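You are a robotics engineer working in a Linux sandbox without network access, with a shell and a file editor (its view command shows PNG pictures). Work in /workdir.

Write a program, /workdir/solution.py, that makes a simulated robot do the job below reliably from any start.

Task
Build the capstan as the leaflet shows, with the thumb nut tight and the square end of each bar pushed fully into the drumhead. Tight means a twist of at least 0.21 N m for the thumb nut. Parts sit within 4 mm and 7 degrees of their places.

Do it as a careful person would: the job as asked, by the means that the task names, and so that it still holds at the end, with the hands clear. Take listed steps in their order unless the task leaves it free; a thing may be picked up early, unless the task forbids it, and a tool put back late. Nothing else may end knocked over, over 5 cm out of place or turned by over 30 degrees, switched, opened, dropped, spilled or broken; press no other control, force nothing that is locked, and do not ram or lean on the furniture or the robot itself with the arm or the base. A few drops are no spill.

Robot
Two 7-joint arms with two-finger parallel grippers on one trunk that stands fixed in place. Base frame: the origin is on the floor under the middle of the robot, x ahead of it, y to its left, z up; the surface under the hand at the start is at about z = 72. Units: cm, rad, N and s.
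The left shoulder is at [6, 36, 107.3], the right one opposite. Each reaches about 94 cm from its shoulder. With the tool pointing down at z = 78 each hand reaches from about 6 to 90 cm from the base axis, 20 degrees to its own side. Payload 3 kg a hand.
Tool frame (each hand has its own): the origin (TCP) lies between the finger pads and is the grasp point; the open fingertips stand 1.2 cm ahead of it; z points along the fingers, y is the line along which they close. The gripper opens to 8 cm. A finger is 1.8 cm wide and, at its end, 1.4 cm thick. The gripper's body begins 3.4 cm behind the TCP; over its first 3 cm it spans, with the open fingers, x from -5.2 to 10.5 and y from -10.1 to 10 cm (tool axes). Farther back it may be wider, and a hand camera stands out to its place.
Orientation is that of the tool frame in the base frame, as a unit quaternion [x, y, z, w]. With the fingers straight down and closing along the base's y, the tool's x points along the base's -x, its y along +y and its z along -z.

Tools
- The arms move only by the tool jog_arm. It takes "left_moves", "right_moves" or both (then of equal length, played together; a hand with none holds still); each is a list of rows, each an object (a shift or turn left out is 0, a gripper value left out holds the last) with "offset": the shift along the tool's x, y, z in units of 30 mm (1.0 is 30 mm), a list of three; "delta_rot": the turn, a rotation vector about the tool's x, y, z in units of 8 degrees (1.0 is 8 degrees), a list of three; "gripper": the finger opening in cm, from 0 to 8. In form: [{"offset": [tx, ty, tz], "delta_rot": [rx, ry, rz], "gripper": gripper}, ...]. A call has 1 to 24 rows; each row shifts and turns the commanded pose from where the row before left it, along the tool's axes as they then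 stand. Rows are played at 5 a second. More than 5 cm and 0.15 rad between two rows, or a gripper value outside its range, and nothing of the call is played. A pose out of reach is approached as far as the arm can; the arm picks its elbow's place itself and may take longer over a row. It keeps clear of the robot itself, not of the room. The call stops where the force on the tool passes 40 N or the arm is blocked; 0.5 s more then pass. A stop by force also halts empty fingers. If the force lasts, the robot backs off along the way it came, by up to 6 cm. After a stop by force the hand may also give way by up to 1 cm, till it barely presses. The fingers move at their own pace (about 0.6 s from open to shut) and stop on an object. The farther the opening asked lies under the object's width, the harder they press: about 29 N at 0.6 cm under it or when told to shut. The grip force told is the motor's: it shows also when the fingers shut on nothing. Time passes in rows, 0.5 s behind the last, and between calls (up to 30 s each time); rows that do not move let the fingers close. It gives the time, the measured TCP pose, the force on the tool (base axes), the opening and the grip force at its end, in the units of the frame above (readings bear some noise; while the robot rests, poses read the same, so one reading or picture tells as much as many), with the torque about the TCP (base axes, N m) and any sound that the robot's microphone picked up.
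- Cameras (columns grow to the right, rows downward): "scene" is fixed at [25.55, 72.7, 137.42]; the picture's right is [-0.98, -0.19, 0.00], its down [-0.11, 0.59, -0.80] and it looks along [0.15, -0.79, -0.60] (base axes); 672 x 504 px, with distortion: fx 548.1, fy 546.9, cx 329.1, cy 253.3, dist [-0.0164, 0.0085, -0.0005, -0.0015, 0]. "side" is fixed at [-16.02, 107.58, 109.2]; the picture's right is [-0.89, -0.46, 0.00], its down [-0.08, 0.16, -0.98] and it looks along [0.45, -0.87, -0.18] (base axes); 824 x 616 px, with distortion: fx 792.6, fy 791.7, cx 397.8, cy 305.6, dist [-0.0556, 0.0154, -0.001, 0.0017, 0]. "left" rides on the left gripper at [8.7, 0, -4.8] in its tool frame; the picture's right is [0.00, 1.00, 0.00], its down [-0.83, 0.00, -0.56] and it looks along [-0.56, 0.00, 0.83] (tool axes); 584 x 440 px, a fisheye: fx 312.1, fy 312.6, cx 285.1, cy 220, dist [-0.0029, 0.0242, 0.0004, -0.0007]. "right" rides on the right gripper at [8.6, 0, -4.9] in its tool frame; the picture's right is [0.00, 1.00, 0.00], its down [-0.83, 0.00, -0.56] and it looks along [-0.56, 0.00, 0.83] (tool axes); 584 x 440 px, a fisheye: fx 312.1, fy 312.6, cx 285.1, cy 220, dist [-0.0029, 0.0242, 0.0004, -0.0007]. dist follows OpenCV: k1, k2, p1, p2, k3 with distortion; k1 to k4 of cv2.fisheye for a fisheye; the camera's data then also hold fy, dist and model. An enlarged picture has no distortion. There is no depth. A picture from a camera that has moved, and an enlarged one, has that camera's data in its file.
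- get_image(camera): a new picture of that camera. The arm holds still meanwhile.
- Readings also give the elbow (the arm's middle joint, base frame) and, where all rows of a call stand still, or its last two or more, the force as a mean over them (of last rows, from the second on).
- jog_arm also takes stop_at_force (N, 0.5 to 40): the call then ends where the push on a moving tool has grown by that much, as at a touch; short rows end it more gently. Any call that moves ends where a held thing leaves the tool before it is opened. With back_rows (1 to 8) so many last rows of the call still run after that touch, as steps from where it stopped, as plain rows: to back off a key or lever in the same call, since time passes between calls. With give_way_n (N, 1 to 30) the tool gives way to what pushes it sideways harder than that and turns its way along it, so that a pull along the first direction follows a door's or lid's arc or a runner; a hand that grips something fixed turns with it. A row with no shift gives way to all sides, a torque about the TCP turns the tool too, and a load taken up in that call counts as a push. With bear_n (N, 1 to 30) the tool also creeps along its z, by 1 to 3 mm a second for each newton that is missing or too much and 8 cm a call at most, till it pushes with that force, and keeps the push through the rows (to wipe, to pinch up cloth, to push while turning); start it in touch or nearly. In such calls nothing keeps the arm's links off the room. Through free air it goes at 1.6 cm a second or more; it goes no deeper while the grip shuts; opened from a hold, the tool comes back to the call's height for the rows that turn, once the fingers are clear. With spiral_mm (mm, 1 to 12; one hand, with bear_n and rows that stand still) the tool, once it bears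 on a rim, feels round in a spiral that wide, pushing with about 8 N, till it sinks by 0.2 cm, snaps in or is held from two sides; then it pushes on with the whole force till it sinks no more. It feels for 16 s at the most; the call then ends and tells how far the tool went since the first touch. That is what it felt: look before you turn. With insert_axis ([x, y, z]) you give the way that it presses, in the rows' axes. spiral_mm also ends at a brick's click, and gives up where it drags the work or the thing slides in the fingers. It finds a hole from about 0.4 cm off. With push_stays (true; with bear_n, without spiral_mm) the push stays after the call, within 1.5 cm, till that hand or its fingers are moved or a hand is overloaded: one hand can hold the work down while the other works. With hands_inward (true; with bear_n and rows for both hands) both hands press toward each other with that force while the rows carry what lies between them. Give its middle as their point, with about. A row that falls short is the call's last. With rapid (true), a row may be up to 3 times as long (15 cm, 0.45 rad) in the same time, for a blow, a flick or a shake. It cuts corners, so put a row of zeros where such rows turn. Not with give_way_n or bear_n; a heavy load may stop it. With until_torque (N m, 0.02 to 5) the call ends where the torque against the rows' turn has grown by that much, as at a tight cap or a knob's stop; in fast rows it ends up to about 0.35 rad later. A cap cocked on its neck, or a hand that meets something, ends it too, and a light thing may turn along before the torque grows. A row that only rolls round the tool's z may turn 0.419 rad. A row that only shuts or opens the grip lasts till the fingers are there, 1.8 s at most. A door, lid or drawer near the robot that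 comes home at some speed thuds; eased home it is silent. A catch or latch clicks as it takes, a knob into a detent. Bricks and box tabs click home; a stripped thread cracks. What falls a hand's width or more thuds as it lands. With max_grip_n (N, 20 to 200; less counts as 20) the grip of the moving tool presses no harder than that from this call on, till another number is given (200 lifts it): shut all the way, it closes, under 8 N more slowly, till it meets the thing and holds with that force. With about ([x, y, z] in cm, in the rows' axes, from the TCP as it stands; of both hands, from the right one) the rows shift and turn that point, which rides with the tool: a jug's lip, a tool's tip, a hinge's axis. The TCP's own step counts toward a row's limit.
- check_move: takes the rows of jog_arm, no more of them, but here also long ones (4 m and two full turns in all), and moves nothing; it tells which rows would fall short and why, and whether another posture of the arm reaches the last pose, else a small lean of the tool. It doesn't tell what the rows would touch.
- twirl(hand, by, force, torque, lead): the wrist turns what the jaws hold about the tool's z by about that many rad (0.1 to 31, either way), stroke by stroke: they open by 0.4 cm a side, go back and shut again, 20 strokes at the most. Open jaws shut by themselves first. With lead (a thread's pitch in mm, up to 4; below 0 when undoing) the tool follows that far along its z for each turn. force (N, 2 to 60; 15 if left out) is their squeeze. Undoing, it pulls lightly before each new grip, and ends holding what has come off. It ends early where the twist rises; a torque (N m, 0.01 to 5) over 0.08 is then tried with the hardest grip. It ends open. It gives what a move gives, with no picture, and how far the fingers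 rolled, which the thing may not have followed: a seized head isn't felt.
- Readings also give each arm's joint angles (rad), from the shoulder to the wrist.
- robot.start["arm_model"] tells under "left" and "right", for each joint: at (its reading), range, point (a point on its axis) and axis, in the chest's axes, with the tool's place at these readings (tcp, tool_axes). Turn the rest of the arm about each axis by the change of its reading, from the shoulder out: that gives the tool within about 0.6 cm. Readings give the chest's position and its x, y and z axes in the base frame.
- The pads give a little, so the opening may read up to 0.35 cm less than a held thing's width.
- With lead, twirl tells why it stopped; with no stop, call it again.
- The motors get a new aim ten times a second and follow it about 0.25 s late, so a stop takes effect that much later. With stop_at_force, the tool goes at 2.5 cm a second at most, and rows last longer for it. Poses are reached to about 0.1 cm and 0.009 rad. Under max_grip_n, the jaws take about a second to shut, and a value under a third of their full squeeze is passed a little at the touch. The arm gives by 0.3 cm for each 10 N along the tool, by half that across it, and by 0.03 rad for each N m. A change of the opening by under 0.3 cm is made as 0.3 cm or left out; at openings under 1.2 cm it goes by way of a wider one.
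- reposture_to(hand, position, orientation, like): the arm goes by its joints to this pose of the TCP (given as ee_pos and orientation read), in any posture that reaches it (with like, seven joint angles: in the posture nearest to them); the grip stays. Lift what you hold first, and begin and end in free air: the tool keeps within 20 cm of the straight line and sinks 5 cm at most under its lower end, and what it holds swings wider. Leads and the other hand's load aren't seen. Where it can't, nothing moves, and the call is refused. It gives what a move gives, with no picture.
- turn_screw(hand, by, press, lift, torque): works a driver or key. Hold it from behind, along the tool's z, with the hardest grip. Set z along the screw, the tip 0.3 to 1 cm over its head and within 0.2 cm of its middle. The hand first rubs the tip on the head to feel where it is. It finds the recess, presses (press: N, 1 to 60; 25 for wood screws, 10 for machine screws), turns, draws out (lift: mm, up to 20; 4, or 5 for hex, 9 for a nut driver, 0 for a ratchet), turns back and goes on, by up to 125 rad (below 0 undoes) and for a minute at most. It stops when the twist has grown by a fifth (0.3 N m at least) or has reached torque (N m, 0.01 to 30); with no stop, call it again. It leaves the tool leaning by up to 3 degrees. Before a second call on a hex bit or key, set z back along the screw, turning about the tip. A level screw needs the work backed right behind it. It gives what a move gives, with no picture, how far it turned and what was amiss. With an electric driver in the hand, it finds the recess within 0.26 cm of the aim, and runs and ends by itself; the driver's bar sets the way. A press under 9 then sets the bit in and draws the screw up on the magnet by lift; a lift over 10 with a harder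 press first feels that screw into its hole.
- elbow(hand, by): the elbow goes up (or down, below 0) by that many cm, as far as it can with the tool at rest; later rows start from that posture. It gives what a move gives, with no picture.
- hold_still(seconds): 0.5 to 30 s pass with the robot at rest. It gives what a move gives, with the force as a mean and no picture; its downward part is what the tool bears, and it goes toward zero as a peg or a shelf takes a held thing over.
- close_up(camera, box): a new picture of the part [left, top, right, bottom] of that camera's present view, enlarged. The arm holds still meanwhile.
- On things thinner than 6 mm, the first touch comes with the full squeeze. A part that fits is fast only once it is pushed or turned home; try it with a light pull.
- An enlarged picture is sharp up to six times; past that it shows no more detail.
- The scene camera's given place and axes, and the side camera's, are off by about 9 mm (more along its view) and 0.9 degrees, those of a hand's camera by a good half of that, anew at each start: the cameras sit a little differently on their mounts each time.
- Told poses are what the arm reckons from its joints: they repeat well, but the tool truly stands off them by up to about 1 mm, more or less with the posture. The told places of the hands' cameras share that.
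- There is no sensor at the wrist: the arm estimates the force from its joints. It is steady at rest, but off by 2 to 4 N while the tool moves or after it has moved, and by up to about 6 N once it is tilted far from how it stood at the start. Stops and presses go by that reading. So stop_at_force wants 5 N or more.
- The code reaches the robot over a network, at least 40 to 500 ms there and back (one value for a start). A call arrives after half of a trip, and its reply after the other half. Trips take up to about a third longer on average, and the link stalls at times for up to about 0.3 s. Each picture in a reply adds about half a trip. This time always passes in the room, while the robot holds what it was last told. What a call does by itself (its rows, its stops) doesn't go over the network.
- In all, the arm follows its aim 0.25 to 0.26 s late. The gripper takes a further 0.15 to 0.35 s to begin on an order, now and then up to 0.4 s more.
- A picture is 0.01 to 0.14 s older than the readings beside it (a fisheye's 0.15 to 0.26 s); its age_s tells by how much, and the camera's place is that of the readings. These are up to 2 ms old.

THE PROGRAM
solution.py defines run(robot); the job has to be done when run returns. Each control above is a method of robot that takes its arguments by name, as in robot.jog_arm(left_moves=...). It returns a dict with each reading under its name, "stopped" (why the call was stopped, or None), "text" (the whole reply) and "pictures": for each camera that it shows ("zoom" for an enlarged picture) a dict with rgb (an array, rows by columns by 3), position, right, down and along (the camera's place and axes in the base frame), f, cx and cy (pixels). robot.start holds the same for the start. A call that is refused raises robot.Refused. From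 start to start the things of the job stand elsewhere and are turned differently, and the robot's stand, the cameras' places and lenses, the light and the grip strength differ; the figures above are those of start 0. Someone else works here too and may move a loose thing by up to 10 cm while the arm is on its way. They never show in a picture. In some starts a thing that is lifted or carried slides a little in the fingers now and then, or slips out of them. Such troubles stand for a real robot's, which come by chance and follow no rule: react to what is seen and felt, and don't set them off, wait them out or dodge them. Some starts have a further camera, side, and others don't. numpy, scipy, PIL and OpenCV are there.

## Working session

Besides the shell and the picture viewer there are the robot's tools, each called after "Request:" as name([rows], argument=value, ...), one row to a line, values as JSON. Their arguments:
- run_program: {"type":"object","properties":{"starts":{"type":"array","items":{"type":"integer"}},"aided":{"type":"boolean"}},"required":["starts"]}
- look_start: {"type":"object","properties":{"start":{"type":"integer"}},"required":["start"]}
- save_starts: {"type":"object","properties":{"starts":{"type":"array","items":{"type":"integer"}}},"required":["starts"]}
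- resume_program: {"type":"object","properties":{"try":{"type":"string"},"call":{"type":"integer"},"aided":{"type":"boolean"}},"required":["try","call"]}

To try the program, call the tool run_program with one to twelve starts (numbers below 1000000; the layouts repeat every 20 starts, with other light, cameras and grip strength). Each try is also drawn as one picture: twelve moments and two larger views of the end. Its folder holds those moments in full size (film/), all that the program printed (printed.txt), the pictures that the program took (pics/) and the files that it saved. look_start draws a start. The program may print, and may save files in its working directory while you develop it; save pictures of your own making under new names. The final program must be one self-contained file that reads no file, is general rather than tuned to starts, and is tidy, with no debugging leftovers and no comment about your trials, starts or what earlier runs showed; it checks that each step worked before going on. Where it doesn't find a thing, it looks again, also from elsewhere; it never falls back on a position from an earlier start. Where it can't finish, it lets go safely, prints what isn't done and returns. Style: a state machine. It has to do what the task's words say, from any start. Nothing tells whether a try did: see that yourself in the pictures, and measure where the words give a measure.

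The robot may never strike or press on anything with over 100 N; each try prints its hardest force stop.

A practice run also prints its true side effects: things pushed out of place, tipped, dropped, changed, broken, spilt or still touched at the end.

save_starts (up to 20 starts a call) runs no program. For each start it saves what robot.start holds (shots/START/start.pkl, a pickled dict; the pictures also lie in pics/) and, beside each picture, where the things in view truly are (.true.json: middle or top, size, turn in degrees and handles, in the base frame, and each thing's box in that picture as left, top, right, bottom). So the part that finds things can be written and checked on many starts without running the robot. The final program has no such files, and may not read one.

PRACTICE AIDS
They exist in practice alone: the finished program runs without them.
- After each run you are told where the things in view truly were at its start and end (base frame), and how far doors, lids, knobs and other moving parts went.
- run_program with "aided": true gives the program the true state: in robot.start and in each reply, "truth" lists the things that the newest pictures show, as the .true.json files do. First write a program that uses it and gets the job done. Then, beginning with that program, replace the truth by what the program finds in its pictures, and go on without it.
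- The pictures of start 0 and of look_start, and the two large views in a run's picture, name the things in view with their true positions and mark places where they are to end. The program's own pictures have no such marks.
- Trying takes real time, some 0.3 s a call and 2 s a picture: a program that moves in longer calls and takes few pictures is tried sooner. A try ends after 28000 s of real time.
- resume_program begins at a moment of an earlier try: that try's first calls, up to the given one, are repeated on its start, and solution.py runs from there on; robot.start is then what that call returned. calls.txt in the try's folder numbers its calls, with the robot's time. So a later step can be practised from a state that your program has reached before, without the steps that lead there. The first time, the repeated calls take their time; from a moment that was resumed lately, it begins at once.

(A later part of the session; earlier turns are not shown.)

```bash
cd /workdir && ls runs | tail -30 && cut -c1-220 runs/042_start62/log.txt | grep -v "^fit#" | tail -150
```

```text
035_start44
036_start47
036_start48
036_start49
036_start50
036_start51
036_start52
036_start53
036_start54
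036_start55
036_start56
036_start57
036_start58
037_start49
038_start49
039_start49
040_start52
041_start43
042_start59
042_start60
042_start61
042_start62
042_start63
042_start64
042_start65
042_start66
042_start67
042_start68
042_start69
042_start73
    t1505.8 #752 r repos 0  p[63.07 -6.   96.2 ] a[76.6  0.2 -8.1] F[-2.  2.  0.] M[-0.24 -0.17 -0.08] w7.99 g0 j[25 21 1 108 8 46 -55] 
  look v183 right zoom
  fit#181 BARREL [182, 183] share 0.79 at [63.92 -0.09 72.9 ] d [0.03 0.06 0.03] [0.1 0.1 0. ]
  refit#182 NUT [182, 183] share 0.06 at [63.98 -0.1  83.81] d [-0.04 -0.03  0.01] [ 0.  -0.4  0. ]
STATE choose t 1505.8 call 753 real 1903 cpu 404 thumb nut right 
    t1509.1 #754 r repos 0  p[ 34.01 -36.01 105.97] a[ 0.3  0.1 -0. ] F[-1. -1.  0.] M[ 0.05 -0.12  0.12] w7.99 g0 j[-1 -51 1 163 1 68 -1] 
STATE measure t 1509.1 call 754 real 1905 cpu 404 thumb nut left [47.51 13.98 74.12]
    t1511.7 #755 l repos 0  p[46.57 20.17 89.12] a[-78.1  -0.1  -7.7] F[3. 1. 0.] M[-0.15  0.39  0.07] w7.99 g0 j[20 -1 1 152 16 25 -71] 
    t1512.6 #756 l jog_a 2  p[46.55 20.18 88.36] a[-78.    0.   -8.2] F[2. 1. 2.] M[-0.07  0.41  0.03] w7.99 g0 j[20 1 1 152 18 24 -73] 
  look v184 left zoom
    t1513.8 #758 l jog_a 2  p[46.55 20.18 89.24] a[-78.    0.   -8.2] F[ 4. -1. -0.] M[ 0.17  0.58 -0.08] w7.99 g0 j[20 -1 1 152 17 25 -72] 
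    t1517.2 #759 l repos 0  p[41.32 14.68 89.21] a[-2.9 -0.  -7.9] F[ 4. -0.  0.] M[ 0.16  0.57 -0.01] w7.99 g0 j[28 -5 3 158 -10 20 37] 
    t1518.1 #760 l jog_a 2  p[41.21 14.62 88.33] a[-3.  -0.  -7.9] F[2. 1. 0.] M[-0.05  0.34  0.1 ] w7.99 g0 j[28 -3 3 158 -11 18 38] 
  look v185 left zoom
  locate fit#183 NUT [184, 185] share 0.54 at [47.34 13.89 74.48] d [ 0. -0.  0.] [-0. -0. -0.]
   located NUT [47.34 13.89 73.69] yaw 0 up [-0. -0. -1.]
STATE plan t 1518.1 call 761 real 1914 cpu 407 thumb nut left 
   way None
   move ('left', np.float64(2.56), 2.72, array([-0.  , -0.  ,  0.08]), array([0., 0., 0.]), array([47.19, -0.11, 74.48]), array([ 0.,  0., -1.]))
!! PLAN: the thumb nut cannot be taken as it lies
STATE recover t 1518.1 call 761 real 1945 cpu 437 thumb nut left 
    t1549.1 #762 l jog_a 2  p[41.21 14.62 88.34] a[-3.  -0.  -7.9] F[2. 1. 0.] M[-0.03  0.33  0.14] w7.99 g0 j[28 -3 3 158 -11 18 38] 
STATE survey t 1549.1 call 762 real 1960 cpu 437 thumb nut left 
    t1550.1 #763 l jog_a 2  p[41.21 14.65 89.19] a[-3.  -0.  -7.9] F[ 3. -1. -1.] M[0.15 0.39 0.  ] w7.99 g0 j[28 -5 3 158 -10 20 38] 
    t1552.2 #764 l repos 0  p[ 52.75  24.95 106.04] a[-0.1  0.2 10. ] F[3. 1. 2.] M[-0.17  0.37  0.08] w7.99 g0 j[20 -5 -7 125 1 70 12] 
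    t1555.1 #765 r repos 0  p[ 52.72 -13.13 106.03] a[-0.   0.  10.1] F[-1.  2. -1.] M[-0.1   0.15  0.04] w7.99 g0 j[22 1 3 117 4 71 23] 
  look v186 left wide
  look v187 right wide
  fit#184 BARREL [186] share 0.76 at [63.94 -0.14 72.84] d [-0.06 -0.01 -0.06] [-0.   0.  -0.1]
  fit#185 BARREL [187] share 0.76 at [63.89 -0.1  72.84] d [-0.01  0.04 -0.06] [-0.  0.  0.]
   bar [([50.7, -24.3, 73.3], -90, 1.0), ([55.0, -24.2, 73.3], -90, 1.0), ([59.3, -24.3, 73.3], -90, 1.0), ([63.6, -24.2, 73.3], -90, 1.0), ([67.8, -24.2, 73.3], -90, 1.0), ([72.1, -24.2, 73.3], -90, 1.0)]
STATE inspect t 1555.1 call 767 real 1967 cpu 439 thumb nut left 
    t1559.1 #768 l repos 0  p[ 33.99  35.96 106.01] a[ 0.1 -0.2  0. ] F[3. 1. 1.] M[-0.04  0.47  0.06] w7.99 g0 j[0 -51 0 163 0 68 0] 
    t1561.7 #769 r repos 0  p[58.2   1.77 96.18] a[-23.   -0.   -7.8] F[-0.  0. -1.] M[ 0.01 -0.06  0.02] w7.99 g0 j[37 21 0 107 -9 48 66] 
  look v188 right zoom
    t1565.6 #771 r repos 0  p[62.98 -5.98 96.25] a[76.7 -0.  -8.3] F[-2.  1. -1.] M[-0.03 -0.07  0.01] w7.99 g0 j[25 21 1 109 8 46 -56] 
  look v189 right zoom
  fit#186 BARREL [188, 189] share 0.79 at [63.97 -0.09 72.9 ] d [-0.   -0.04  0.  ] [-0.1 -0.   0.1]
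  refit#187 NUT [188, 189] share 0.06 at [63.97 -0.04 83.82] d [ 0.03 -0.    0.02] [-0.1  0.4 -0. ]
STATE choose t 1565.6 call 772 real 1975 cpu 440 thumb nut right 
STATE search t 1565.6 call 772 real 1975 cpu 440 thumb nut right 
    t1570.5 #773 r repos 0  p[59.25  3.69 90.23] a[-43.4   0.1  -8.2] F[-0.  0.  0.] M[-0.02  0.1   0.01] w7.99 g0 j[39 31 0 102 -11 47 89] 
  look v190 right zoom
    t1573.6 #775 r repos 0  p[59.12 -3.59 90.25] a[31.8  0.2 -8. ] F[-2.  1. -1.] M[-0.07 -0.14  0.12] w7.99 g0 j[30 22 1 118 0 32 0] 
  look v191 right zoom
    t1576.9 #777 r repos 0  p[66.58 -5.39 90.24] a[111.7   0.   -8. ] F[-2.  0. -1.] M[0.13 0.01 0.01] w7.99 g0 j[25 33 0 97 11 50 -93] 
  look v192 right zoom
   bar [([50.7, -24.3, 73.3], -90, 1.0), ([55.0, -24.2, 73.3], -90, 1.0), ([59.3, -24.3, 73.3], -90, 1.0), ([63.6, -24.2, 73.3], -90, 1.0), ([67.8, -24.2, 73.3], -90, 1.0), ([72.1, -24.2, 73.3], -90, 1.0)]
   thumb nut [([48.0, 13.3, 74.1], 135, 0.8)]
STATE choose t 1576.9 call 778 real 1986 cpu 441 thumb nut right 
    t1580.3 #779 r repos 0  p[ 33.92 -35.98 105.99] a[-0.2 -0.2 -0.1] F[-1.  1. -1.] M[0.04 0.03 0.14] w7.99 g0 j[0 -52 0 164 0 68 0] 
STATE measure t 1580.3 call 779 real 1988 cpu 441 thumb nut left [47.96 13.35 74.12]
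    t1582.6 #780 l repos 0  p[42.64 16.57 89.23] a[-28.3  -0.3  -8. ] F[ 3.  0. -0.] M[0.06 0.7  0.01] w7.99 g0 j[27 -5 1 159 1 18 -1] 
    t1583.6 #781 l jog_a 2  p[42.59 16.73 88.38] a[-28.3   0.4  -8. ] F[ 2.  0. -1.] M[-0.06  0.41 -0.04] w7.99 g0 j[26 -3 2 159 -1 16 0] 
  look v193 left zoom
    t1584.8 #783 l jog_a 2  p[42.58 16.72 89.15] a[-28.3   0.4  -8. ] F[ 2. -0. -0.] M[ 0.06  0.43 -0.12] w7.99 g0 j[26 -5 2 159 -1 18 0] 
    t1587.8 #784 l repos 0  p[43.43  9.04 89.17] a[46.7 -0.  -8.1] F[ 2. -2.  0.] M[0.27 0.39 0.16] w7.99 g0 j[28 4 9 145 -17 32 98] 
    t1588.7 #785 l jog_a 2  p[43.31  8.99 88.37] a[46.5  0.  -8.1] F[ 2. -0.  3.] M[0.09 0.33 0.28] w7.99 g0 j[28 5 8 145 -17 30 98] 
  look v194 left zoom
  locate fit#188 NUT [193, 194] share 0.50 at [47.33 13.91 74.48] d [-0. -0.  0.] [ 0.  0. -0.]
   located NUT [47.33 13.91 73.69] yaw 0 up [-0.  0. -1.]
STATE plan t 1588.7 call 786 real 1997 cpu 443 thumb nut left 
   way None
   move ('right', np.float64(2.95), 2.72, array([-0.  ,  0.  ,  0.08]), array([0., 0., 0.]), array([47.19, -0.11, 74.48]), array([ 0.,  0., -1.]))
!! PLAN: the thumb nut cannot be taken as it lies
STATE recover t 1588.7 call 786 real 2019 cpu 465 thumb nut left 
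    t1613.6 #787 l jog_a 2  p[43.31  9.   88.37] a[46.5 -0.1 -8. ] F[ 2. -0.  3.] M[0.1  0.31 0.26] w7.99 g0 j[28 5 8 145 -17 30 98] 
STATE survey t 1613.6 call 787 real 2030 cpu 465 thumb nut left 
    t1614.6 #788 l jog_a 2  p[43.3   9.   89.23] a[46.5 -0.1 -8. ] F[ 3. -0. -0.] M[0.03 0.37 0.13] w7.99 g0 j[28 3 9 145 -16 32 98] 
    t1617.6 #789 l repos 0  p[ 66.73  12.9  106.  ] a[ 0.  -0.2 25.1] F[ 2. -1.  0.] M[-0.03  0.26  0.08] w7.99 g0 j[18 38 1 63 8 103 19] 
    t1621.0 #790 r repos 0  p[ 66.76 -24.99 105.98] a[ 0.2 -0.1 25.1] F[-2.  0.  1.] M[ 0.01 -0.12  0.04] w7.99 g0 j[8 31 1 74 3 100 9] 
  look v195 left wide
  look v196 right wide
  fit#189 BARREL [195] share 0.91 at [63.87 -0.2  73.  ] d [-0.11  0.09  0.1 ] [ 0.   0.  -0.1]
  fit#190 BARREL [196] share 0.76 at [63.85 -0.   72.86] d [ 0.09  0.12 -0.04] [0.  0.  0.1]
   bar [([58.9, -23.9, 73.3], -90, 1.0), ([63.2, -24.0, 73.3], -90, 1.0), ([54.6, -23.9, 73.3], -90, 1.0), ([67.5, -23.9, 73.3], -90, 1.0), ([50.3, -24.0, 73.3], -90, 1.0), ([71.8, -24.0, 73.3], -90, 1.0)]
   thumb nut [([47.5, 13.9, 74.1], 90, 0.8)]
STATE inspect t 1621.0 call 792 real 2037 cpu 467 thumb nut left 
    t1626.5 #793 l repos 0  p[ 33.98  36.02 105.98] a[ 0.2 -0.2  0. ] F[2. 1. 2.] M[-0.11  0.41 -0.13] w7.99 g0 j[0 -51 -1 163 0 68 0] 
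    t1629.0 #794 r repos 0  p[58.27  1.82 96.2 ] a[-23.4   0.   -8.1] F[-1.  0.  0.] M[-0.12 -0.1   0.02] w7.99 g0 j[35 21 2 107 -11 48 68] 
  look v197 right zoom
    t1632.8 #796 r repos 0  p[63.03 -5.95 96.23] a[76.7 -0.  -8.3] F[-1.  1. -1.] M[-0.23 -0.13  0.07] w7.99 g0 j[25 21 2 109 8 46 -56] 
  look v198 right zoom
  fit#191 BARREL [197, 198] share 0.80 at [63.95 -0.07 72.88] d [ 0.02  0.02 -0.02] [ 0. -0.  0.]
  refit#192 NUT [197, 198] share 0.07 at [63.98 -0.06 83.78] d [ 0.   -0.03  0.01] [ 0.2 -0.1 -0.1]
STATE choose t 1632.8 call 797 real 2046 cpu 468 thumb nut right 
STATE measure t 1632.8 call 797 real 2046 cpu 468 thumb nut right [47.46 13.88 74.12]
    t1634.9 #798 r repos 0  p[46.34  8.06 89.17] a[75.4 -0.2 -8. ] F[-1. -1.  1.] M[ 0.05 -0.11  0.05] w7.99 g0 j[45 20 2 122 6 30 -33] 
    t1635.9 #799 r jog_a 2  p[46.43  7.95 88.49] a[75.4 -0.1 -8. ] F[-2. -1.  0.] M[ 0.02 -0.09  0.07] w7.99 g0 j[45 21 2 122 6 30 -34] 
  look v199 right zoom
    t1637.0 #801 r jog_a 2  p[46.44  7.97 89.18] a[75.4 -0.2 -8. ] F[-2. -1. -0.] M[ 0.06 -0.23 -0.13] w7.99 g0 j[45 20 2 122 6 30 -34] 
    t1639.6 #802 r repos 0  p[45.68 13.39 89.54] a[ 0.  -0.1  7.9] F[ 0. -2. -2.] M[0.23 0.05 0.09] w7.99 g0 j[49 29 1 103 7 53 45] 
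  look v200 right zoom
  locate fit#193 NUT [199, 200] share 0.55 at [47.3  13.86 74.48] d [-0.  0.  0.] [ 0.  0. -0.]
   located NUT [47.3  13.86 73.69] yaw 0 up [-0.  0. -1.]
STATE plan t 1639.6 call 803 real 2052 cpu 470 thumb nut right 
   way None
   move ('right', np.float64(2.94), 2.72, array([-0.  ,  0.  ,  0.08]), array([0., 0., 0.]), array([47.19, -0.11, 74.48]), array([ 0.,  0., -1.]))
!! PLAN: the thumb nut cannot be taken as it lies
STATE recover t 1639.6 call 803 real 2073 cpu 490 thumb nut right 
    t1663.0 #804 r jog_a 2  p[45.67 13.41 89.55] a[ 0.2 -0.1  7.8] F[ 0. -2. -2.] M[0.23 0.06 0.09] w7.99 g0 j[49 29 1 103 7 53 45] 
STATE survey t 1663.0 call 804 real 2082 cpu 490 thumb nut right 
    t1664.7 #805 r repos 0  p[ 60.73 -19.08 106.01] a[-0.1 -0.  25.1] F[ 0.  1. -0.] M[0.03 0.08 0.05] w7.99 g0 j[15 21 0 90 6 94 14] 
    t1667.5 #806 l repos 0  p[ 60.76  18.91 106.02] a[ 0.2 -0.1 25.2] F[3. 1. 2.] M[-0.1   0.22  0.04] w7.99 g0 j[14 21 1 89 6 94 14] 
  look v201 left wide
  look v202 right wide
  fit#194 BARREL [201] share 0.77 at [63.93 -0.16 72.89] d [-0.09  0.02  0.01] [-0.   0.  -0.1]
  fit#195 BARREL [202] share 0.87 at [63.86 -0.06 72.86] d [ 0.01  0.09 -0.02] [-0. -0. -0.]
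   bar [([54.7, -23.9, 73.3], 90, 1.0), ([50.4, -24.1, 73.3], -90, 1.0), ([59.0, -24.1, 73.3], -90, 1.0), ([63.3, -24.2, 73.3], -90, 1.0), ([67.6, -24.2, 73.3], -90, 1.0), ([71.9, -24.2, 73.3], -90, 1.0)]
STATE inspect t 1667.5 call 808 real 2088 cpu 492 thumb nut right 
    t1672.1 #809 l repos 0  p[ 33.99  36.05 106.  ] a[ 0.1 -0.1  0. ] F[ 3. -0.  1.] M[0.04 0.38 0.03] w7.99 g0 j[0 -51 0 163 0 68 0] 
    t1674.2 #810 r repos 0  p[58.27  1.88 96.18] a[-23.2   0.2  -7.9] F[-0.  1. -2.] M[-0.04  0.03  0.  ] w7.99 g0 j[36 21 1 107 -10 48 67] 
  look v203 right zoom
    t1678.1 #812 r repos 0  p[63.03 -5.95 96.26] a[77.  -0.  -7.8] F[-3.  1.  1.] M[-0.09 -0.14  0.09] w7.99 g0 j[24 21 3 108 7 46 -55] 
  look v204 right zoom
  fit#196 BARREL [203, 204] share 0.79 at [63.96 -0.09 72.89] d [-0.01 -0.01  0.01] [-0.  -0.1 -0. ]
  refit#197 NUT [203, 204] share 0.07 at [63.95 -0.03 83.81] d [0.05 0.01 0.03] [0.  0.4 0. ]
STATE choose t 1678.1 call 813 real 2095 cpu 493 thumb nut right 
STATE search t 1678.1 call 813 real 2095 cpu 493 thumb nut right 
    t1682.9 #814 r repos 0  p[59.3   3.73 90.29] a[-43.1  -0.   -8. ] F[ 1.  2. -0.] M[-0.2   0.03  0.03] w7.99 g0 j[40 31 -2 101 -10 47 88] 
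  look v205 right zoom
    t1686.0 #816 r repos 0  p[59.1  -3.61 90.28] a[31.8  0.2 -7.9] F[-2.  1. -0.] M[-0.15 -0.08  0.07] w7.99 g0 j[30 22 1 118 -1 32 0] 
  look v206 right zoom
    t1689.3 #818 r repos 0  p[66.61 -5.43 90.2 ] a[111.9  -0.1  -7.8] F[-1.  1.  1.] M[-0.09  0.02  0.07] w7.99 g0 j[25 33 0 97 10 50 -93] 
  look v207 right zoom
   bar [([54.7, -23.9, 73.3], 90, 1.0), ([50.4, -24.1, 73.3], -90, 1.0), ([59.0, -24.1, 73.3], -90, 1.0), ([63.3, -24.2, 73.3], -90, 1.0), ([67.6, -24.2, 73.3], -90, 1.0), ([71.9, -24.2, 73.3], -90, 1.0)]
   thumb nut [([48.0, 13.5, 74.1], 135, 0.8)]
STATE choose t 1689.3 call 819 real 2103 cpu 494 thumb nut right 
    t1692.7 #820 r repos 0  p[ 33.99 -36.01 106.03] a[ 0.   0.2 -0.1] F[-2.  1. -0.] M[-0.01 -0.06  0.04] w7.99 g0 j[0 -51 0 163 0 68 0] 
STATE measure t 1692.7 call 820 real 2105 cpu 494 thumb nut left [47.97 13.46 74.12]
    t1695.2 #821 l repos 0  p[47.06 19.64 89.14] a[-78.1  -0.1  -7.7] F[ 2. -1. -0.] M[0.21 0.41 0.05] w7.99 g0 j[21 0 0 151 15 26 -70] 
    t1696.2 #822 l jog_a 2  p[47.03 19.67 88.47] a[-78.    0.   -8.2] F[ 2. -2.  0.] M[0.28 0.33 0.07] w7.99 g0 j[21 1 0 151 17 24 -72] 
  look v208 left zoom
    t1697.4 #824 l jog_a 2  p[47.01 19.74 89.2 ] a[-78.    0.   -8.2] F[2. 1. 0.] M[-0.05  0.43  0.  ] w7.99 g0 j[21 0 0 151 16 25 -71] 
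    t1700.7 #825 l repos 0  p[41.75 14.16 89.22] a[-3.1  0.1 -8. ] F[ 1. -1.  0.] M[0.17 0.32 0.02] w7.99 g0 j[21 -4 10 157 -9 20 37] 
    t1701.6 #826 l jog_a 2  p[41.67 14.15 88.36] a[-3.1  0.1 -8. ] F[ 2. -1.  0.] M[0.16 0.42 0.13] w7.99 g0 j[21 -2 10 157 -11 18 38] 
  look v209 left zoom
  locate fit#198 NUT [208, 209] share 0.53 at [47.33 13.9  74.48] d [-0. -0.  0.] [ 0. -0. -0.]
   located NUT [47.33 13.91 73.69] yaw 0 up [-0. -0. -1.]
STATE plan t 1701.6 call 827 real 2112 cpu 496 thumb nut left 
   way None
   move ('right', np.float64(3.45), 2.72, array([-0.  , -0.  ,  0.08]), array([0., 0., 0.]), array([47.19, -0.11, 74.48]), array([ 0.,  0., -1.]))
!! PLAN: the thumb nut cannot be taken as it lies
STATE give_up t 1701.6 call 827 real 2135 cpu 519 thumb nut left 
    t1727.2 #828 l jog_a 2  p[41.67 14.15 88.36] a[-3.1  0.1 -8. ] F[ 2. -1.  0.] M[0.14 0.44 0.1 ] w7.99 g0 j[21 -2 10 157 -11 18 38] 
    t1728.1 #829 l jog_a 2  p[41.67 14.15 88.36] a[-3.1  0.1 -8. ] F[ 2. -1.  0.] M[0.14 0.41 0.1 ] w7.99 g0 j[21 -2 10 157 -11 18 38] 
STATE finish t 1728.1 call 829 real 2147 cpu 519 thumb nut left 
    t1729.1 #830 l jog_a 2  p[41.68 14.18 89.21] a[-3.1  0.1 -8. ] F[ 4. -2. -1.] M[ 0.13  0.58 -0.02] w7.99 g0 j[21 -4 10 157 -9 20 37] 
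    t1731.2 #831 l repos 0  p[ 34.05  36.   105.99] a[-0.1  0.1 -0.1] F[ 3.  0. -0.] M[-0.06  0.35  0.  ] w7.99 g0 j[0 -51 0 163 0 68 0] 
!! Not done: thumb nut, bar 1, bar 2, bar 3, bar 4, bar 5, bar 6
```

```bash
cd /workdir && wc -l src/*.py && cat src/h_job.py
```

```text
   271 src/a_geometry.py
   160 src/b_fit.py
    66 src/c_parts.py
   215 src/d_search.py
   267 src/e_hand.py
   237 src/f_bench.py
   306 src/g_grips.py
   583 src/h_job.py
  2105 total


# ----------------------------------------------------------------------------
# The job
# ----------------------------------------------------------------------------

class State(Enum):
    FIND_BARREL = auto()
    CALIBRATE = auto()
    SURVEY = auto()
    SEARCH = auto()
    CHOOSE = auto()
    MEASURE = auto()
    PLAN = auto()
    NUDGE = auto()
    GRASP = auto()
    CARRY = auto()
    SET_DOWN = auto()
    SEAT_WHELP = auto()
    SEAT_DRUMHEAD = auto()
    START_NUT = auto()
    TIGHTEN_NUT = auto()
    PUSH_BAR = auto()
    CHECK = auto()
    INSPECT = auto()
    RECOVER = auto()
    GIVE_UP = auto()
    FINISH = auto()


FITTING_STATES = {WHELPS: State.SEAT_WHELP, DRUMHEADS: State.SEAT_DRUMHEAD, NUTS: State.START_NUT, BARS: State.PUSH_BAR}

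# Where the wide pictures are taken from: ahead of and beside the mat's middle, and the tilt.
LOOKOUTS = ((0, 0, 25), (-8, -6, 25), (6, 6, 10), (-8, 6, 10), (6, -6, 25))

# How a part may have slid between the fingers, in the tool frame.
SLIDES = [shift(x, 0, z) @ turn(Y, pitch) for x, z, pitch in (
    (0.5, 0, 0), (-0.5, 0, 0), (0, 0.4, 0), (0, 0.8, 0), (0, 0, 8), (0, 0, -8), (0, 0.3, 16), (0, 0.3, -16))]

# Where a bar is offered to its hole, beside and above the hole's measured middle.
HOLE_TRIES = ((0, 0.06), (0, -0.1), (0, 0.24), (0, 0.42), (0, -0.27), (0.2, 0.06), (-0.2, 0.06), (0.2, 0.24), (-0.2, -0.1))

# The twists (N m) with which the nut is tried and driven home, and the pitch of its thread.
TRIAL_TORQUE, FIRM_TORQUE, NUT_PITCH = 0.24, 0.4, 0.125

WORTH_A_MOVE = 3.0
MOST_TROUBLES, MOST_SEARCHES, MOST_MOVES, MOST_STROKES = 12, 8, 16, 24


class Job:
    """The state machine; each state is the method of its name and returns the next state."""

    def __init__(self, robot):
        readings = dict(robot.start)
        self.hands = [Hand(robot, readings, side) for side in ("left", "right")]
        self.hand = self.hands[0]
        self.bench = self.place = self.part = self.take = self.rest = self.nut_level = None
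        self.views, self.letdowns, self.retreat = [], [], []
        self.troubles = self.overviews = self.searches = self.moves = 0

    def run(self, state=State.FIND_BARREL):
        while state is not None:
            try:
                state = getattr(self, state.name.lower())()
            except Trouble as trouble:
                print(f"{state.name}: {trouble}")
                self.troubles += 1
                state = State.RECOVER if self.troubles < MOST_TROUBLES else State.GIVE_UP

    # ---- moving and looking ----

    def use(self, hand):
        """Make a hand the working one, and park the other."""
        if hand is not self.hand:
            self.hand.park()
            self.hand = hand
        next(other for other in self.hands if other is not hand).park()
        return hand

    def overview(self, x, y):
        """A wide picture from each hand; each new call takes them from somewhere else."""
        ahead, aside, tilt = LOOKOUTS[self.overviews % len(LOOKOUTS)]
        self.overviews += 1
        for hand in sorted(self.hands, key=lambda hand: hand.arm.sign * hand.pose[1, 3]):
            where = (x + ahead, y + aside + 19 * hand.arm.sign)
            lookout = stance((*where, MAT_LEVEL), 0) if hand.load else stance((*where, 106), 0, tilt)
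            hand.travel(hand.over(lookout, FREE_LEVEL), opening=None if hand.load else 8)
        return [hand.look() for hand in self.hands]

    def look_at(self, point, swerve, radius):
        """An enlarged picture of a point, if may be from swerve degrees beside the arm's own direction."""
        hand = self.hand
        yaw = hand.arm.bearing(point) + swerve * hand.arm.sign
        around = point + np.r_[1.5 * np.eye(3)[:2], -1.5 * np.eye(3)[:2], [0 * Z]]

        def drawback(more, tilt):
            tool = hand.camera_stance(point, yaw + more, tilt, 24)
            eye = carry(tool @ hand.mount, 0 * Z)
            hidden = self.bench.hidden(around, eye)
            repeated = sum(angle_between(eye - point, view.eye - point) < 25 for view in self.views)
            strain = hand.arm.strain(tool) if hand.room(tool, 8, [self.bench.easel]) > 0.9 else OUT_OF_REACH
            return abs(more) / 30 + abs(tilt + 8) / 30 + 4 * strain + hand.reluctance(tool) + 8 * hidden + 3 * repeated, tool

        _, tool = min((drawback(more, tilt) for tilt in (-8, 8, 25) for more in (0, 20, -20, 40, -40, 80, -80, 130, -130)),
                      key=lambda item: item[0])
        hand.travel(tool, opening=8)
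        self.views.append(hand.look(point + radius * np.r_[np.eye(3), -np.eye(3)]))

    def sight_load(self):
        """Measure how the part sits in the fingers."""
        hand = self.hand
        part = hand.held
        view = hand.look(np.r_[part.points + 0.8, part.points - 0.8])
        around = [view.fingers, *self.bench.things(), *self.bench.surround]
        as_taken = [inverse(hand.load.pose @ hand.grip.tool)] if len(self.place.turns) == 1 else []
        if refit([view], part, around, (0.15, 0.12, 0.15, 0.5, 2, 0.7), as_taken + SLIDES, view.tool) < 0.25:
            raise Trouble("the part is not seen in the fingers")
        hand.load.pose = inverse(view.tool) @ part.pose
        return view

    def sight_barrel(self):
        """Measure where the barrel stands, as the working hand sees it."""
        hand, bench = self.hand, self.bench
        view = hand.look(bench.barrel.points)
        if not bench.track_barrel([view], [view.fingers, *([hand.held] if hand.load else [])], 0.5):
            raise Trouble("the barrel is no longer where it was")
        return view

    # ---- getting to know the bench ----

    def find_barrel(self):
        views = self.overview(54, 0)
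        mat = find_mat(views)
        barrel = search_barrel(views, mat, [])
        self.bench = Bench(barrel, mat)
        self.overviews = 0
        return State.CALIBRATE

    def calibrate(self):
        """Find how each camera truly sits on its hand, from pictures all round the barrel."""
        barrel = self.bench.barrel
        for hand in self.hands[::-1]:
            self.use(hand)
            point = barrel.position + 3 * Z
            views = []
            for yaw, tilt in ((80, -8), (80, 25), (0, 25), (0, -8), (-80, -8), (-80, 25), (-160, 20), (-160, 0)):
                tool = hand.camera_stance(point, hand.arm.bearing(point) + yaw * hand.arm.sign, tilt, 25)
                if hand.arm.strain(tool) < 1.5 and len(views) < 6:
                    hand.travel(tool)
                    views.append(hand.look(barrel.points))
            if calibrate_camera(hand, views, barrel) < 0.6:
                self.bench = None
                raise Trouble(f"the pictures from the {hand.side} hand do not agree")
        return State.SURVEY

    def survey(self):
        """Look over the bench for the barrel and the loose parts."""
        bench = self.bench
        views = self.overview(*bench.mat.middle[:2])
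        if self.place is None:
            bench.mat = find_mat(views)
        bench.follow_barrel(views)
        bench.take_stock(views)
        return State.CHOOSE

    def search(self):
        """Look round the capstan for a part that is missing."""
        bench = self.bench
        kind, places = bench.next_step()
        point = bench.barrel.position + 3 * Z
        self.use(sorted(self.hands, key=lambda hand: hand.arm.stretch(stance(point, 0)))[self.searches // 4 % 2])
        self.views = []
        for swerve in (75, 0, -80, -160):
            if len(bench.loose[kind]) < len(places):
                self.look_at(point, swerve, 16)
                bench.note_parts(kind, self.views[-1:])
        return State.CHOOSE

    # ---- taking a part ----

    def choose(self):
        """Pick the next place of the leaflet, a part for it and the hand that looks at that part."""
        bench = self.bench
        kind, places = bench.next_step()
        if not places:
            return State.FINISH
        parts = bench.loose[kind]
        if len(parts) < len(places) and self.searches < (2 if parts else MOST_SEARCHES):
            self.searches += 1
            return State.SURVEY if self.searches % 2 else State.SEARCH
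        if not parts:
            return State.GIVE_UP
        grip = FITTING_GRIPS[kind][0]
        puts = np.array([[fitting_strain(hand, bench, place, grip) for place in places] for hand in self.hands])
        takes = np.array([[np.exp(hand.arm.stretch(stance(part.middle, 0)) / 8 - 8) + hand.reluctance(stance(part.middle, 0))
                           for part in parts] for hand in self.hands])
        costs = np.minimum(puts[:, :, None], 2 * WORTH_A_MOVE) + takes[:, None, :]
        doubts = [sum(np.linalg.norm(part.middle - point) < 2.5 for point in self.letdowns) for part in parts]
        pairs = zip(*linear_sum_assignment(costs.min(0) + 10 * np.array(doubts)))
        row, column = min(pairs, key=lambda pair: 100 * doubts[pair[1]] + np.linalg.norm(
            parts[pair[1]].middle - bench.barrel.position))
        self.place, self.part = places[row], parts[column]
        self.use(self.hands[np.argmin(takes[:, column])])
        return State.MEASURE

    def measure(self):
        """Find the chosen part's pose from two sides."""
        bench, part, kind = self.bench, self.part, self.place.kind
        others, point = bench.things(but=part), part.middle
        first = -25 * (sum(np.linalg.norm(point - letdown) < 2.5 for letdown in self.letdowns) % 3)
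        self.views = []
        self.look_at(point, first, kind.radius + 2.5)
        if not guess_poses(self.views, kind, kind.rests, part, bench.built()):
            return self.forget_part()
        self.look_at(point, first + 75, kind.radius + 2.5)
        share, found = locate(self.views, kind, part, bench.built(), others + bench.surround)
        if share < kind.enough:
            return self.forget_part()
        part.pose, part.shape = found.pose, found.shape
        bench.loose[kind] = [body for body in bench.loose[kind]
                             if body is part or np.linalg.norm((body.middle - part.middle)[:2]) > 1.5]
        if kind is BARS:
            part.pose = max((part.pose @ turn(X, roll) for roll in range(0, 360, 90)), key=lambda place: place[2, 2])
        if kind is DRUMHEADS:
            part.pose = part.pose @ turn(Z, hole_yaw(self.views, part, others)[0])
        return State.PLAN

    def forget_part(self):
        """The part isn't where it was thought to be, so others may have moved too."""
        self.letdowns.append(self.part.middle)
        self.bench.loose[self.place.kind].remove(self.part)
        return State.CHOOSE

    def plan(self):
        """Take the part so that it can be fitted, or else so that it can be set down better, or else push it clear."""
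        bench, part = self.bench, self.part
        others = bench.things(but=part)
        take, self.rest = best_fitting(self.hands, bench, self.place, part, others), None
        if take is None or take.cost > WORTH_A_MOVE + 2 * self.moves:
            take, self.rest = best_move(self.hands, bench, self.place, part, others) or (take, None)
        self.take = take or best_nudge(self.hands, bench, part, others)
        if self.take is None or self.moves > MOST_MOVES:
            self.letdowns.append(part.middle)
            raise Trouble(f"the {self.place.kind.name} cannot be taken as it lies")
        self.use(self.take.hand)
        return State.GRASP if take else State.NUDGE

    def reach_in(self):
        """Come over the part, measure it once more from there and feel down to it.

        The tool's pose counts as a failure until the caller strikes it off.
        """
        hand, bench, part, kind = self.hand, self.bench, self.part, self.place.kind
        grip, way_out = self.take.grip, self.take.exit
        tool = part.pose @ grip.tool
        bench.failures.append(tool)
        lift = pose(HOVER * upward(tool))
        entry = pose(way_out if way_out.any() else 1.3 * Z) @ lift @ tool
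        hand.travel(entry, opening=grip.opening + (0 if way_out.any() else 2.1))
        self.retreat = [entry]
        if way_out.any():
            hand.go(lift @ tool)
        view = hand.look(part.points)
        around = [view.fingers, *bench.things(but=part), *bench.surround]
        fit([view, *self.views], part, around, (0.2, 0.2, 0.2, 2, 2, 2), 0.4)
        share = fit([view], part, around, (0.08, 0.08, 0.03, 0.1, 0.1, 0.1), 0.2)
        if share < 0.7 * kind.enough and grip.width and not bench.is_on_stud(part):
            raise Trouble(f"the {kind.name} is no longer where it was")
        tool = part.pose @ grip.tool
        self.retreat = [lift @ tool, entry]
        hand.go(lift @ tool, opening=grip.opening if grip.width else 0)
        if hand.feel(tool, 10):
            if np.linalg.norm((hand.pose - tool)[:3, 3]) > 0.35:
                raise Trouble("the fingers met something")
            hand.go(pose(0.08 * upward(tool)) @ hand.aim)

    def nudge(self):
        """Push the part along the mat with the shut fingers."""
        hand, stroke = self.hand, self.take.stroke
        self.moves += 1
        self.reach_in()
        start = hand.aim
        self.retreat.insert(0, start)
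        hand.feel(pose(stroke) @ start, 9)
        pushed = (hand.pose - start)[:3, 3] * (1, 1, 0)
        if np.linalg.norm(pushed) > 1.5:
            self.bench.failures.pop()
        self.part.pose = pose(0.9 * pushed) @ self.part.pose
        self.back_off()
        return State.MEASURE

    def grasp(self):
        """Shut the fingers on the part and lift it out."""
        hand, bench, part, kind, grip = self.hand, self.bench, self.part, self.place.kind, self.take.grip
        self.reach_in()
        load, lift = Body(kind.shape, inverse(hand.pose) @ part.pose), pose(HOVER * upward(hand.aim))
        hand.set_fingers(0)
        if abs(hand.opening - grip.width) > 0.3:
            raise Trouble(f"the fingers missed the {kind.name}")
        if bench.is_on_stud(part):
            self.unscrew_nut()
        hand.load, hand.grip = load, grip
        del self.retreat[0]
        bench.failures.pop()
        bench.remove(kind, part)
        if kind is BARS and clearance(part, bench.built()) < -0.2:
            hand.go(part.pose @ shift(HOLE_DEPTH + 0.5) @ grip.tool, step=0.4)
        hand.go(lift @ hand.aim, pose(self.take.exit) @ lift @ hand.aim)
        self.retreat = []
        return State.CARRY if self.rest is None else State.SET_DOWN

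    def unscrew_nut(self):
        """Take off a nut that sits on the stud without being tight."""
        hand = self.hand
        for _ in range(4):
            if "come off" in str(hand.call("twirl", hand=hand.side, by=-20, force=25, lead=-10 * NUT_PITCH)):
                return
        raise Trouble("the thumb nut does not come off")

    # ---- putting it in its place ----

    def tool_for(self, offset):
        """The tool pose that has the held part at an offset from its place."""
        hand, seat = self.hand, self.bench.seat(self.place)
        return seat @ offset @ turn(Z, easiest_turn(hand, seat, self.place, hand.load.pose)) @ inverse(hand.load.pose)

    def gap(self):
        """Where the held part is, in the frame of its place."""
        return carry(inverse(self.bench.seat(self.place)), self.hand.held.position)

    def approach(self, *offsets):
        """Bring the held part through the offsets from its place; the last is where to back out to."""
        tools = [self.tool_for(offset) for offset in offsets]
        self.hand.go(*tools)
        self.retreat = tools[-1:]

    def insert(self, goal):
        """Press the held part down to the goal; where it catches, feel round for the opening."""
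        hand = self.hand
        hand.feel(self.tool_for(goal), 10, 0.2)
        if self.gap()[2] > 0.25:
            wiggle = [hand.held.pose @ turn(Z, yaw) @ inverse(hand.load.pose) for yaw in (0, 1.5, 3, 1.5, 0, -1.5, -3, -1.5, 0)]
            hand.play(wiggle, bear_n=12)
        if self.gap()[2] > 0.25:
            hand.feel(self.tool_for(goal), 14, 0.2)
        if self.gap()[2] > 0.25:
            hand.play([hand.aim] * 3, bear_n=12, spiral_mm=3, insert_axis=(-hand.pose[2, :3]).tolist())
        if self.gap()[2] > 0.25:
            raise Trouble(f"the {self.place.kind.name} does not go in")

    def let_go(self, spare):
        hand = self.hand
        hand.load, self.retreat = None, []
        hand.set_fingers(hand.opening + spare)
        hand.go(hand.aim @ shift(z=-2.5))

    def carry(self):
        """Bring the part to where its place is in view, and see that it still sits well enough in the fingers."""
        hand, kind = self.hand, self.place.kind
        lookouts = {WHELPS: [shift(1.0)], DRUMHEADS: [shift()], NUTS: [shift()],
                    BARS: [shift(HOLE_DEPTH + 1.0, aside) for aside in (2.2, -2.2)]}[kind]
        lookout = min((self.tool_for(offset) for offset in lookouts), key=hand.arm.stretch)
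        back = {DRUMHEADS: 7.0, NUTS: 3.0}.get(kind, 0.0)
        hand.travel(hand.over(pose(back * unit(lookout[:3, 0] * (-1, -1, 0))) @ lookout, FREE_LEVEL))
        self.views = [None if kind is BARS else self.sight_load(), self.sight_barrel()]
        self.rest = None
        return FITTING_STATES[kind] if self.sits_well() else State.SET_DOWN

    def sits_well(self):
        return sits_well(self.hand, self.bench, self.place, self.tool_for(UPRIGHT))

    def set_down(self):
        """Stand the held part on a free spot of the mat, to take it anew."""
        hand, bench, kind = self.hand, self.bench, self.place.kind
        self.moves += 1
        if self.rest is None:
            self.rest = best_rest(self.hands, hand, bench, self.place)
        bench.failures.append(self.rest @ inverse(hand.load.pose))
        hand.travel(shift(z=2) @ bench.failures[-1])
        bench.failures.pop()
        self.sight_load()
        tool = self.rest @ inverse(hand.load.pose)
        hand.go(shift(z=0.6) @ tool)
        hand.feel(tool, 6, 0.15)
        self.part, self.rest = hand.held, None
        self.part.pose = shift(z=MAT_LEVEL - self.part.points[:, 2].min()) @ self.part.pose
        bench.loose[kind].append(self.part)
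        self.let_go(1.4)
        return State.MEASURE

    def seat_whelp(self):
        self.hand.go(self.tool_for(shift(1.0, 0, 2.0)))
        self.sight_load()
        self.sight_barrel()
        self.approach(shift(0.3, 0, 1.8), shift(-0.02, 0, 1.6))
        self.insert(shift(-0.02))
        self.let_go(0.65)
        return State.CHECK

    def seat_drumhead(self):
        """The bar holes show how the hexagon inside is turned."""
        hand = self.hand
        turned, strength = hole_yaw(self.views[:1], hand.held, [])
        if strength < 0.02:
            raise Trouble("the bar holes of the drumhead are not seen")
        hand.load.pose = hand.load.pose @ turn(Z, turned)
        hand.go(self.tool_for(shift(z=5.5)))
        self.sight_load()
        self.approach(shift(z=4.4))
        self.insert(UPRIGHT)
        self.let_go(1.8)
        return State.CHECK

    def start_nut(self):
        """Set the nut lightly on the end of the stud."""
        self.hand.go(self.tool_for(shift(z=2.0)))
        self.sight_load()
        self.approach(shift(z=1.3))
        for _ in range(2):
            self.hand.feel(self.tool_for(UPRIGHT), 6, 0.15)
            if self.gap()[2] < 0.9:
                return State.TIGHTEN_NUT
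        raise Trouble("the thumb nut does not go onto the stud")

    def tighten_nut(self):
        """Run the nut down stroke by stroke. The reading of the twist wanders, so it must resist at once, three times over."""
        hand, level = self.hand, self.bench.seat(self.place)[2, 3]
        hand.load, self.retreat, self.nut_level = None, [], hand.held.position[2]
        for _ in range(MOST_STROKES):
            if self.wrench(150, FIRM_TORQUE) < np.inf or self.nut_level <= level:
                self.wrench(30, TRIAL_TORQUE)
                if all(self.wrench(30, TRIAL_TORQUE) < 5 for _ in range(3)):
                    self.wrench(30, FIRM_TORQUE)
                    self.place.tight = True
                    self.let_go(1.2)
                    return State.CHECK
        raise Trouble("the thumb nut does not come tight")

    def wrench(self, sweep, torque):
        """Turn the nut, then go back and grip it anew by its flats; tells after how many degrees it resisted the torque."""
        hand, seat, start = self.hand, self.bench.seat(self.place), self.hand.aim
        first = hand.arm.bearing(seat[:3, 3]) + 45
        angles = np.linspace(0, min(sweep, 150 - 30 * round(wrap(first - yaw_of(start)) / 30)), 21)
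        stopped = hand.play([seat @ shift(z=-NUT_PITCH * angle / 360) @ turn(Z, -angle) @ inverse(seat) @ start
                             for angle in angles], until_torque=torque)
        if stopped and "torque" not in stopped:
            raise Trouble(f"the {hand.side} hand was stopped: {stopped}")
        turned = wrap(yaw_of(start) - yaw_of(hand.pose))
        self.nut_level = max(seat[2, 3], self.nut_level - NUT_PITCH * turned / 360)
        hand.set_fingers(hand.grip.opening)
        regrip = stance((*seat[:2, 3], self.nut_level + hand.grip.tool[2, 3]), first + wrap(yaw_of(hand.pose) - first, 30))
        hand.go(regrip, step=BRISK)
        hand.set_fingers(0)
        if abs(hand.opening - hand.grip.width) > 0.3:
            raise Trouble("the thumb nut is no longer between the fingers")
        return turned if stopped else np.inf

    def push_bar(self):
        """Push the square end into its hole; where it butts against the rim, try a little higher or lower."""
        hand = self.hand
        self.bench.find_holes(self.views[1], [hand.held])
        self.approach(shift(HOLE_DEPTH + 1.1, 0, 3.0), shift(HOLE_DEPTH + 1.1, 0, 0.1))
        self.sight_load()
        if not self.sits_well():
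            return State.SET_DOWN
        for aside, up in HOLE_TRIES:
            hand.go(self.tool_for(shift(HOLE_DEPTH + 0.35, aside, up)), step=0.4)
            self.slide_in(6)
            for force in (9, 12):
                if 0.15 < self.gap()[0] < HOLE_DEPTH - 0.35:
                    self.slide_in(force)
            if self.gap()[0] < 0.45:
                self.let_go(1.0)
                return State.CHECK
        raise Trouble("the bar does not go in")

    def slide_in(self, force):
        """Push the bar toward the bottom of its hole for as long as that force gets it further."""
        hand, before = self.hand, np.inf
        while 0.1 < self.gap()[0] < before - 0.1:
            before = self.gap()[0]
            hand.feel(pose(-(before + 0.4) * self.bench.seat(self.place)[:3, 0]) @ hand.aim, force, 0.14)

    # ---- checking, and getting out of trouble ----

    def check(self):
        """See that the part stays in its place once it has been let go."""
        hand, bench, place = self.hand, self.bench, self.place
        hand.go(hand.aim @ shift(z=-3.0), opening=hand.opening + 3)
        view = hand.look(np.r_[Body(place.kind.shape, bench.seat(place)).points, bench.barrel.points])
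        place.filled = True
        if not bench.track_barrel([view], [view.fingers], 0.5) or not place.is_met_by(bench.occupant(place, [view]), bench):
            return State.INSPECT
        self.troubles = self.overviews = self.searches = self.moves = 0
        for each in self.hands:
            each.doubt = 0.0
        step_done = all(other.filled for other in bench.places if other.kind is place.kind)
        return State.INSPECT if step_done and place.kind in (WHELPS, BARS) else State.CHOOSE

    def inspect(self):
        """Look the capstan over from two sides; a part that isn't home is taken out and fitted again."""
        bench, kind = self.bench, self.place.kind
        point = bench.barrel.position + (9 if kind in (BARS, NUTS) else 6) * Z
        self.use(min(self.hands, key=lambda hand: hand.arm.stretch(stance(point, 0))))
        self.views = []
        for swerve in (55, -45):
            self.look_at(point, swerve, 13 if kind is BARS else 9)
        if not bench.track_barrel(self.views, [], 0.5):
            raise Trouble("the barrel is no longer where it was")
        if kind is BARS:
            bench.find_holes(self.views[1], [])
        astray = []
        for place in bench.places:
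            if place.kind is kind:
                part = bench.occupant(place, self.views)
                place.filled = place.is_met_by(part, bench)
                if part and not place.filled:
                    astray.append((place, part))
        found = [Body(kind.shape, bench.seat(place)) for place in bench.places if place.kind is kind and place.filled]
        bench.loose[kind] = [body for body in bench.loose[kind] if all(
            np.linalg.norm(body.middle - part.middle) > 2 for part in found + [part for _, part in astray])]
        for self.place, self.part in astray:
            bench.loose[kind].append(self.part)
        if astray:
            self.troubles += 1
            return State.PLAN if self.troubles < MOST_TROUBLES else State.GIVE_UP
        return State.CHOOSE

    def back_off(self):
        """Open the fingers if they hold nothing, and leave by the way that the hand came."""
        hand = self.hand
        retreat, self.retreat = self.retreat, []
        if hand.load is None and hand.opening > 0.3:
            hand.set_fingers(hand.opening + 1)
        if retreat:
            hand.go(*retreat, step=CAREFUL / 2)
        elif hand.load is None and hand.lowest(hand.aim) < FREE_LEVEL - 2:
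            hand.go(hand.aim @ shift(z=-2.0))

    def recover(self):
        """Back away and look where the barrel is; go on with the part if it is still held, or else take stock anew."""
        if self.bench is None:
            return State.FIND_BARREL
        if self.place is None:
            return State.SURVEY
        self.hand.doubt += 0.5
        self.back_off()
        if self.hand.load is None:
            self.survey()
            self.searches = 1
            return State.INSPECT
        if self.troubles > 1:
            self.bench.follow_barrel(self.overview(*self.bench.mat.middle[:2]))
            self.use(self.hand)
        self.rest = None
        return State.CARRY if self.troubles % 3 else State.SET_DOWN

    def lower_load(self):
        """Let the held part down where it is."""
        self.hand.feel(shift(z=TABLE_LEVEL - self.hand.lowest(self.hand.aim)) @ self.hand.aim, 8)
        self.let_go(1.4)

    def give_up(self):
        """Put down what is held and say what is left to do."""
        self.rest = None
        for step in (self.back_off, self.set_down, self.lower_load, self.back_off, self.finish):
            try:
                if self.hand.load or step not in (self.set_down, self.lower_load):
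                    step()
            except Trouble as trouble:
                print(f"GIVE_UP: {trouble}")
        places = self.bench.places if self.bench else leaflet_places()
        print("Not done:", ", ".join(place.name for place in places if not place.filled or place is self.place))
        return None

    def finish(self):
        self.hand.park()
        self.use(self.hand)
        return None


def run(robot):
    Job(robot).run()
```

```bash
cd /workdir && grep -n "STATE\|!!\|way\|move\|gap\|located" runs/042_start62/log.txt | cut -c1-220 | sed -n '1,400p' | awk -F: '$1>0' | grep -n "thumb nut" | head -5; grep -n "STATE choose.*drumhead\|STATE measure.*thumb" runs/042_start62/log.txt | head
```

```text
76:398:STATE measure t 341.9 call 226 real 470 cpu 36 thumb nut left [62.43 36.64 74.31]
78:408:STATE plan t 352.5 call 233 real 480 cpu 37 thumb nut left 
80:410:STATE grasp t 352.5 call 233 real 481 cpu 38 thumb nut left 
81:421:STATE carry t 367.9 call 241 real 492 cpu 38 thumb nut left 
83:425:STATE recover t 369.1 call 242 real 494 cpu 38 thumb nut left 
397:STATE choose t 341.9 call 226 real 470 cpu 36 drumhead left 
398:STATE measure t 341.9 call 226 real 470 cpu 36 thumb nut left [62.43 36.64 74.31]
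446:STATE measure t 389.1 call 253 real 513 cpu 41 thumb nut left [61.93 33.8  74.31]
497:STATE measure t 454.5 call 282 real 607 cpu 62 thumb nut right [47.28  0.1  74.12]
533:STATE measure t 509.3 call 305 real 694 cpu 82 thumb nut right [47.18 13.93 73.69]
569:STATE measure t 559.6 call 328 real 752 cpu 95 thumb nut right [ 47.25 -14.14  73.69]
614:STATE measure t 609.2 call 356 real 815 cpu 103 thumb nut right [47.12 13.95 73.69]
649:STATE measure t 658.2 call 378 real 874 cpu 120 thumb nut right [ 47.17 -14.12  73.69]
686:STATE measure t 715.1 call 402 real 935 cpu 139 thumb nut right [47.28 13.91 73.69]
722:STATE measure t 766.2 call 425 real 994 cpu 155 thumb nut right [ 47.21 -14.04  73.7 ]
```

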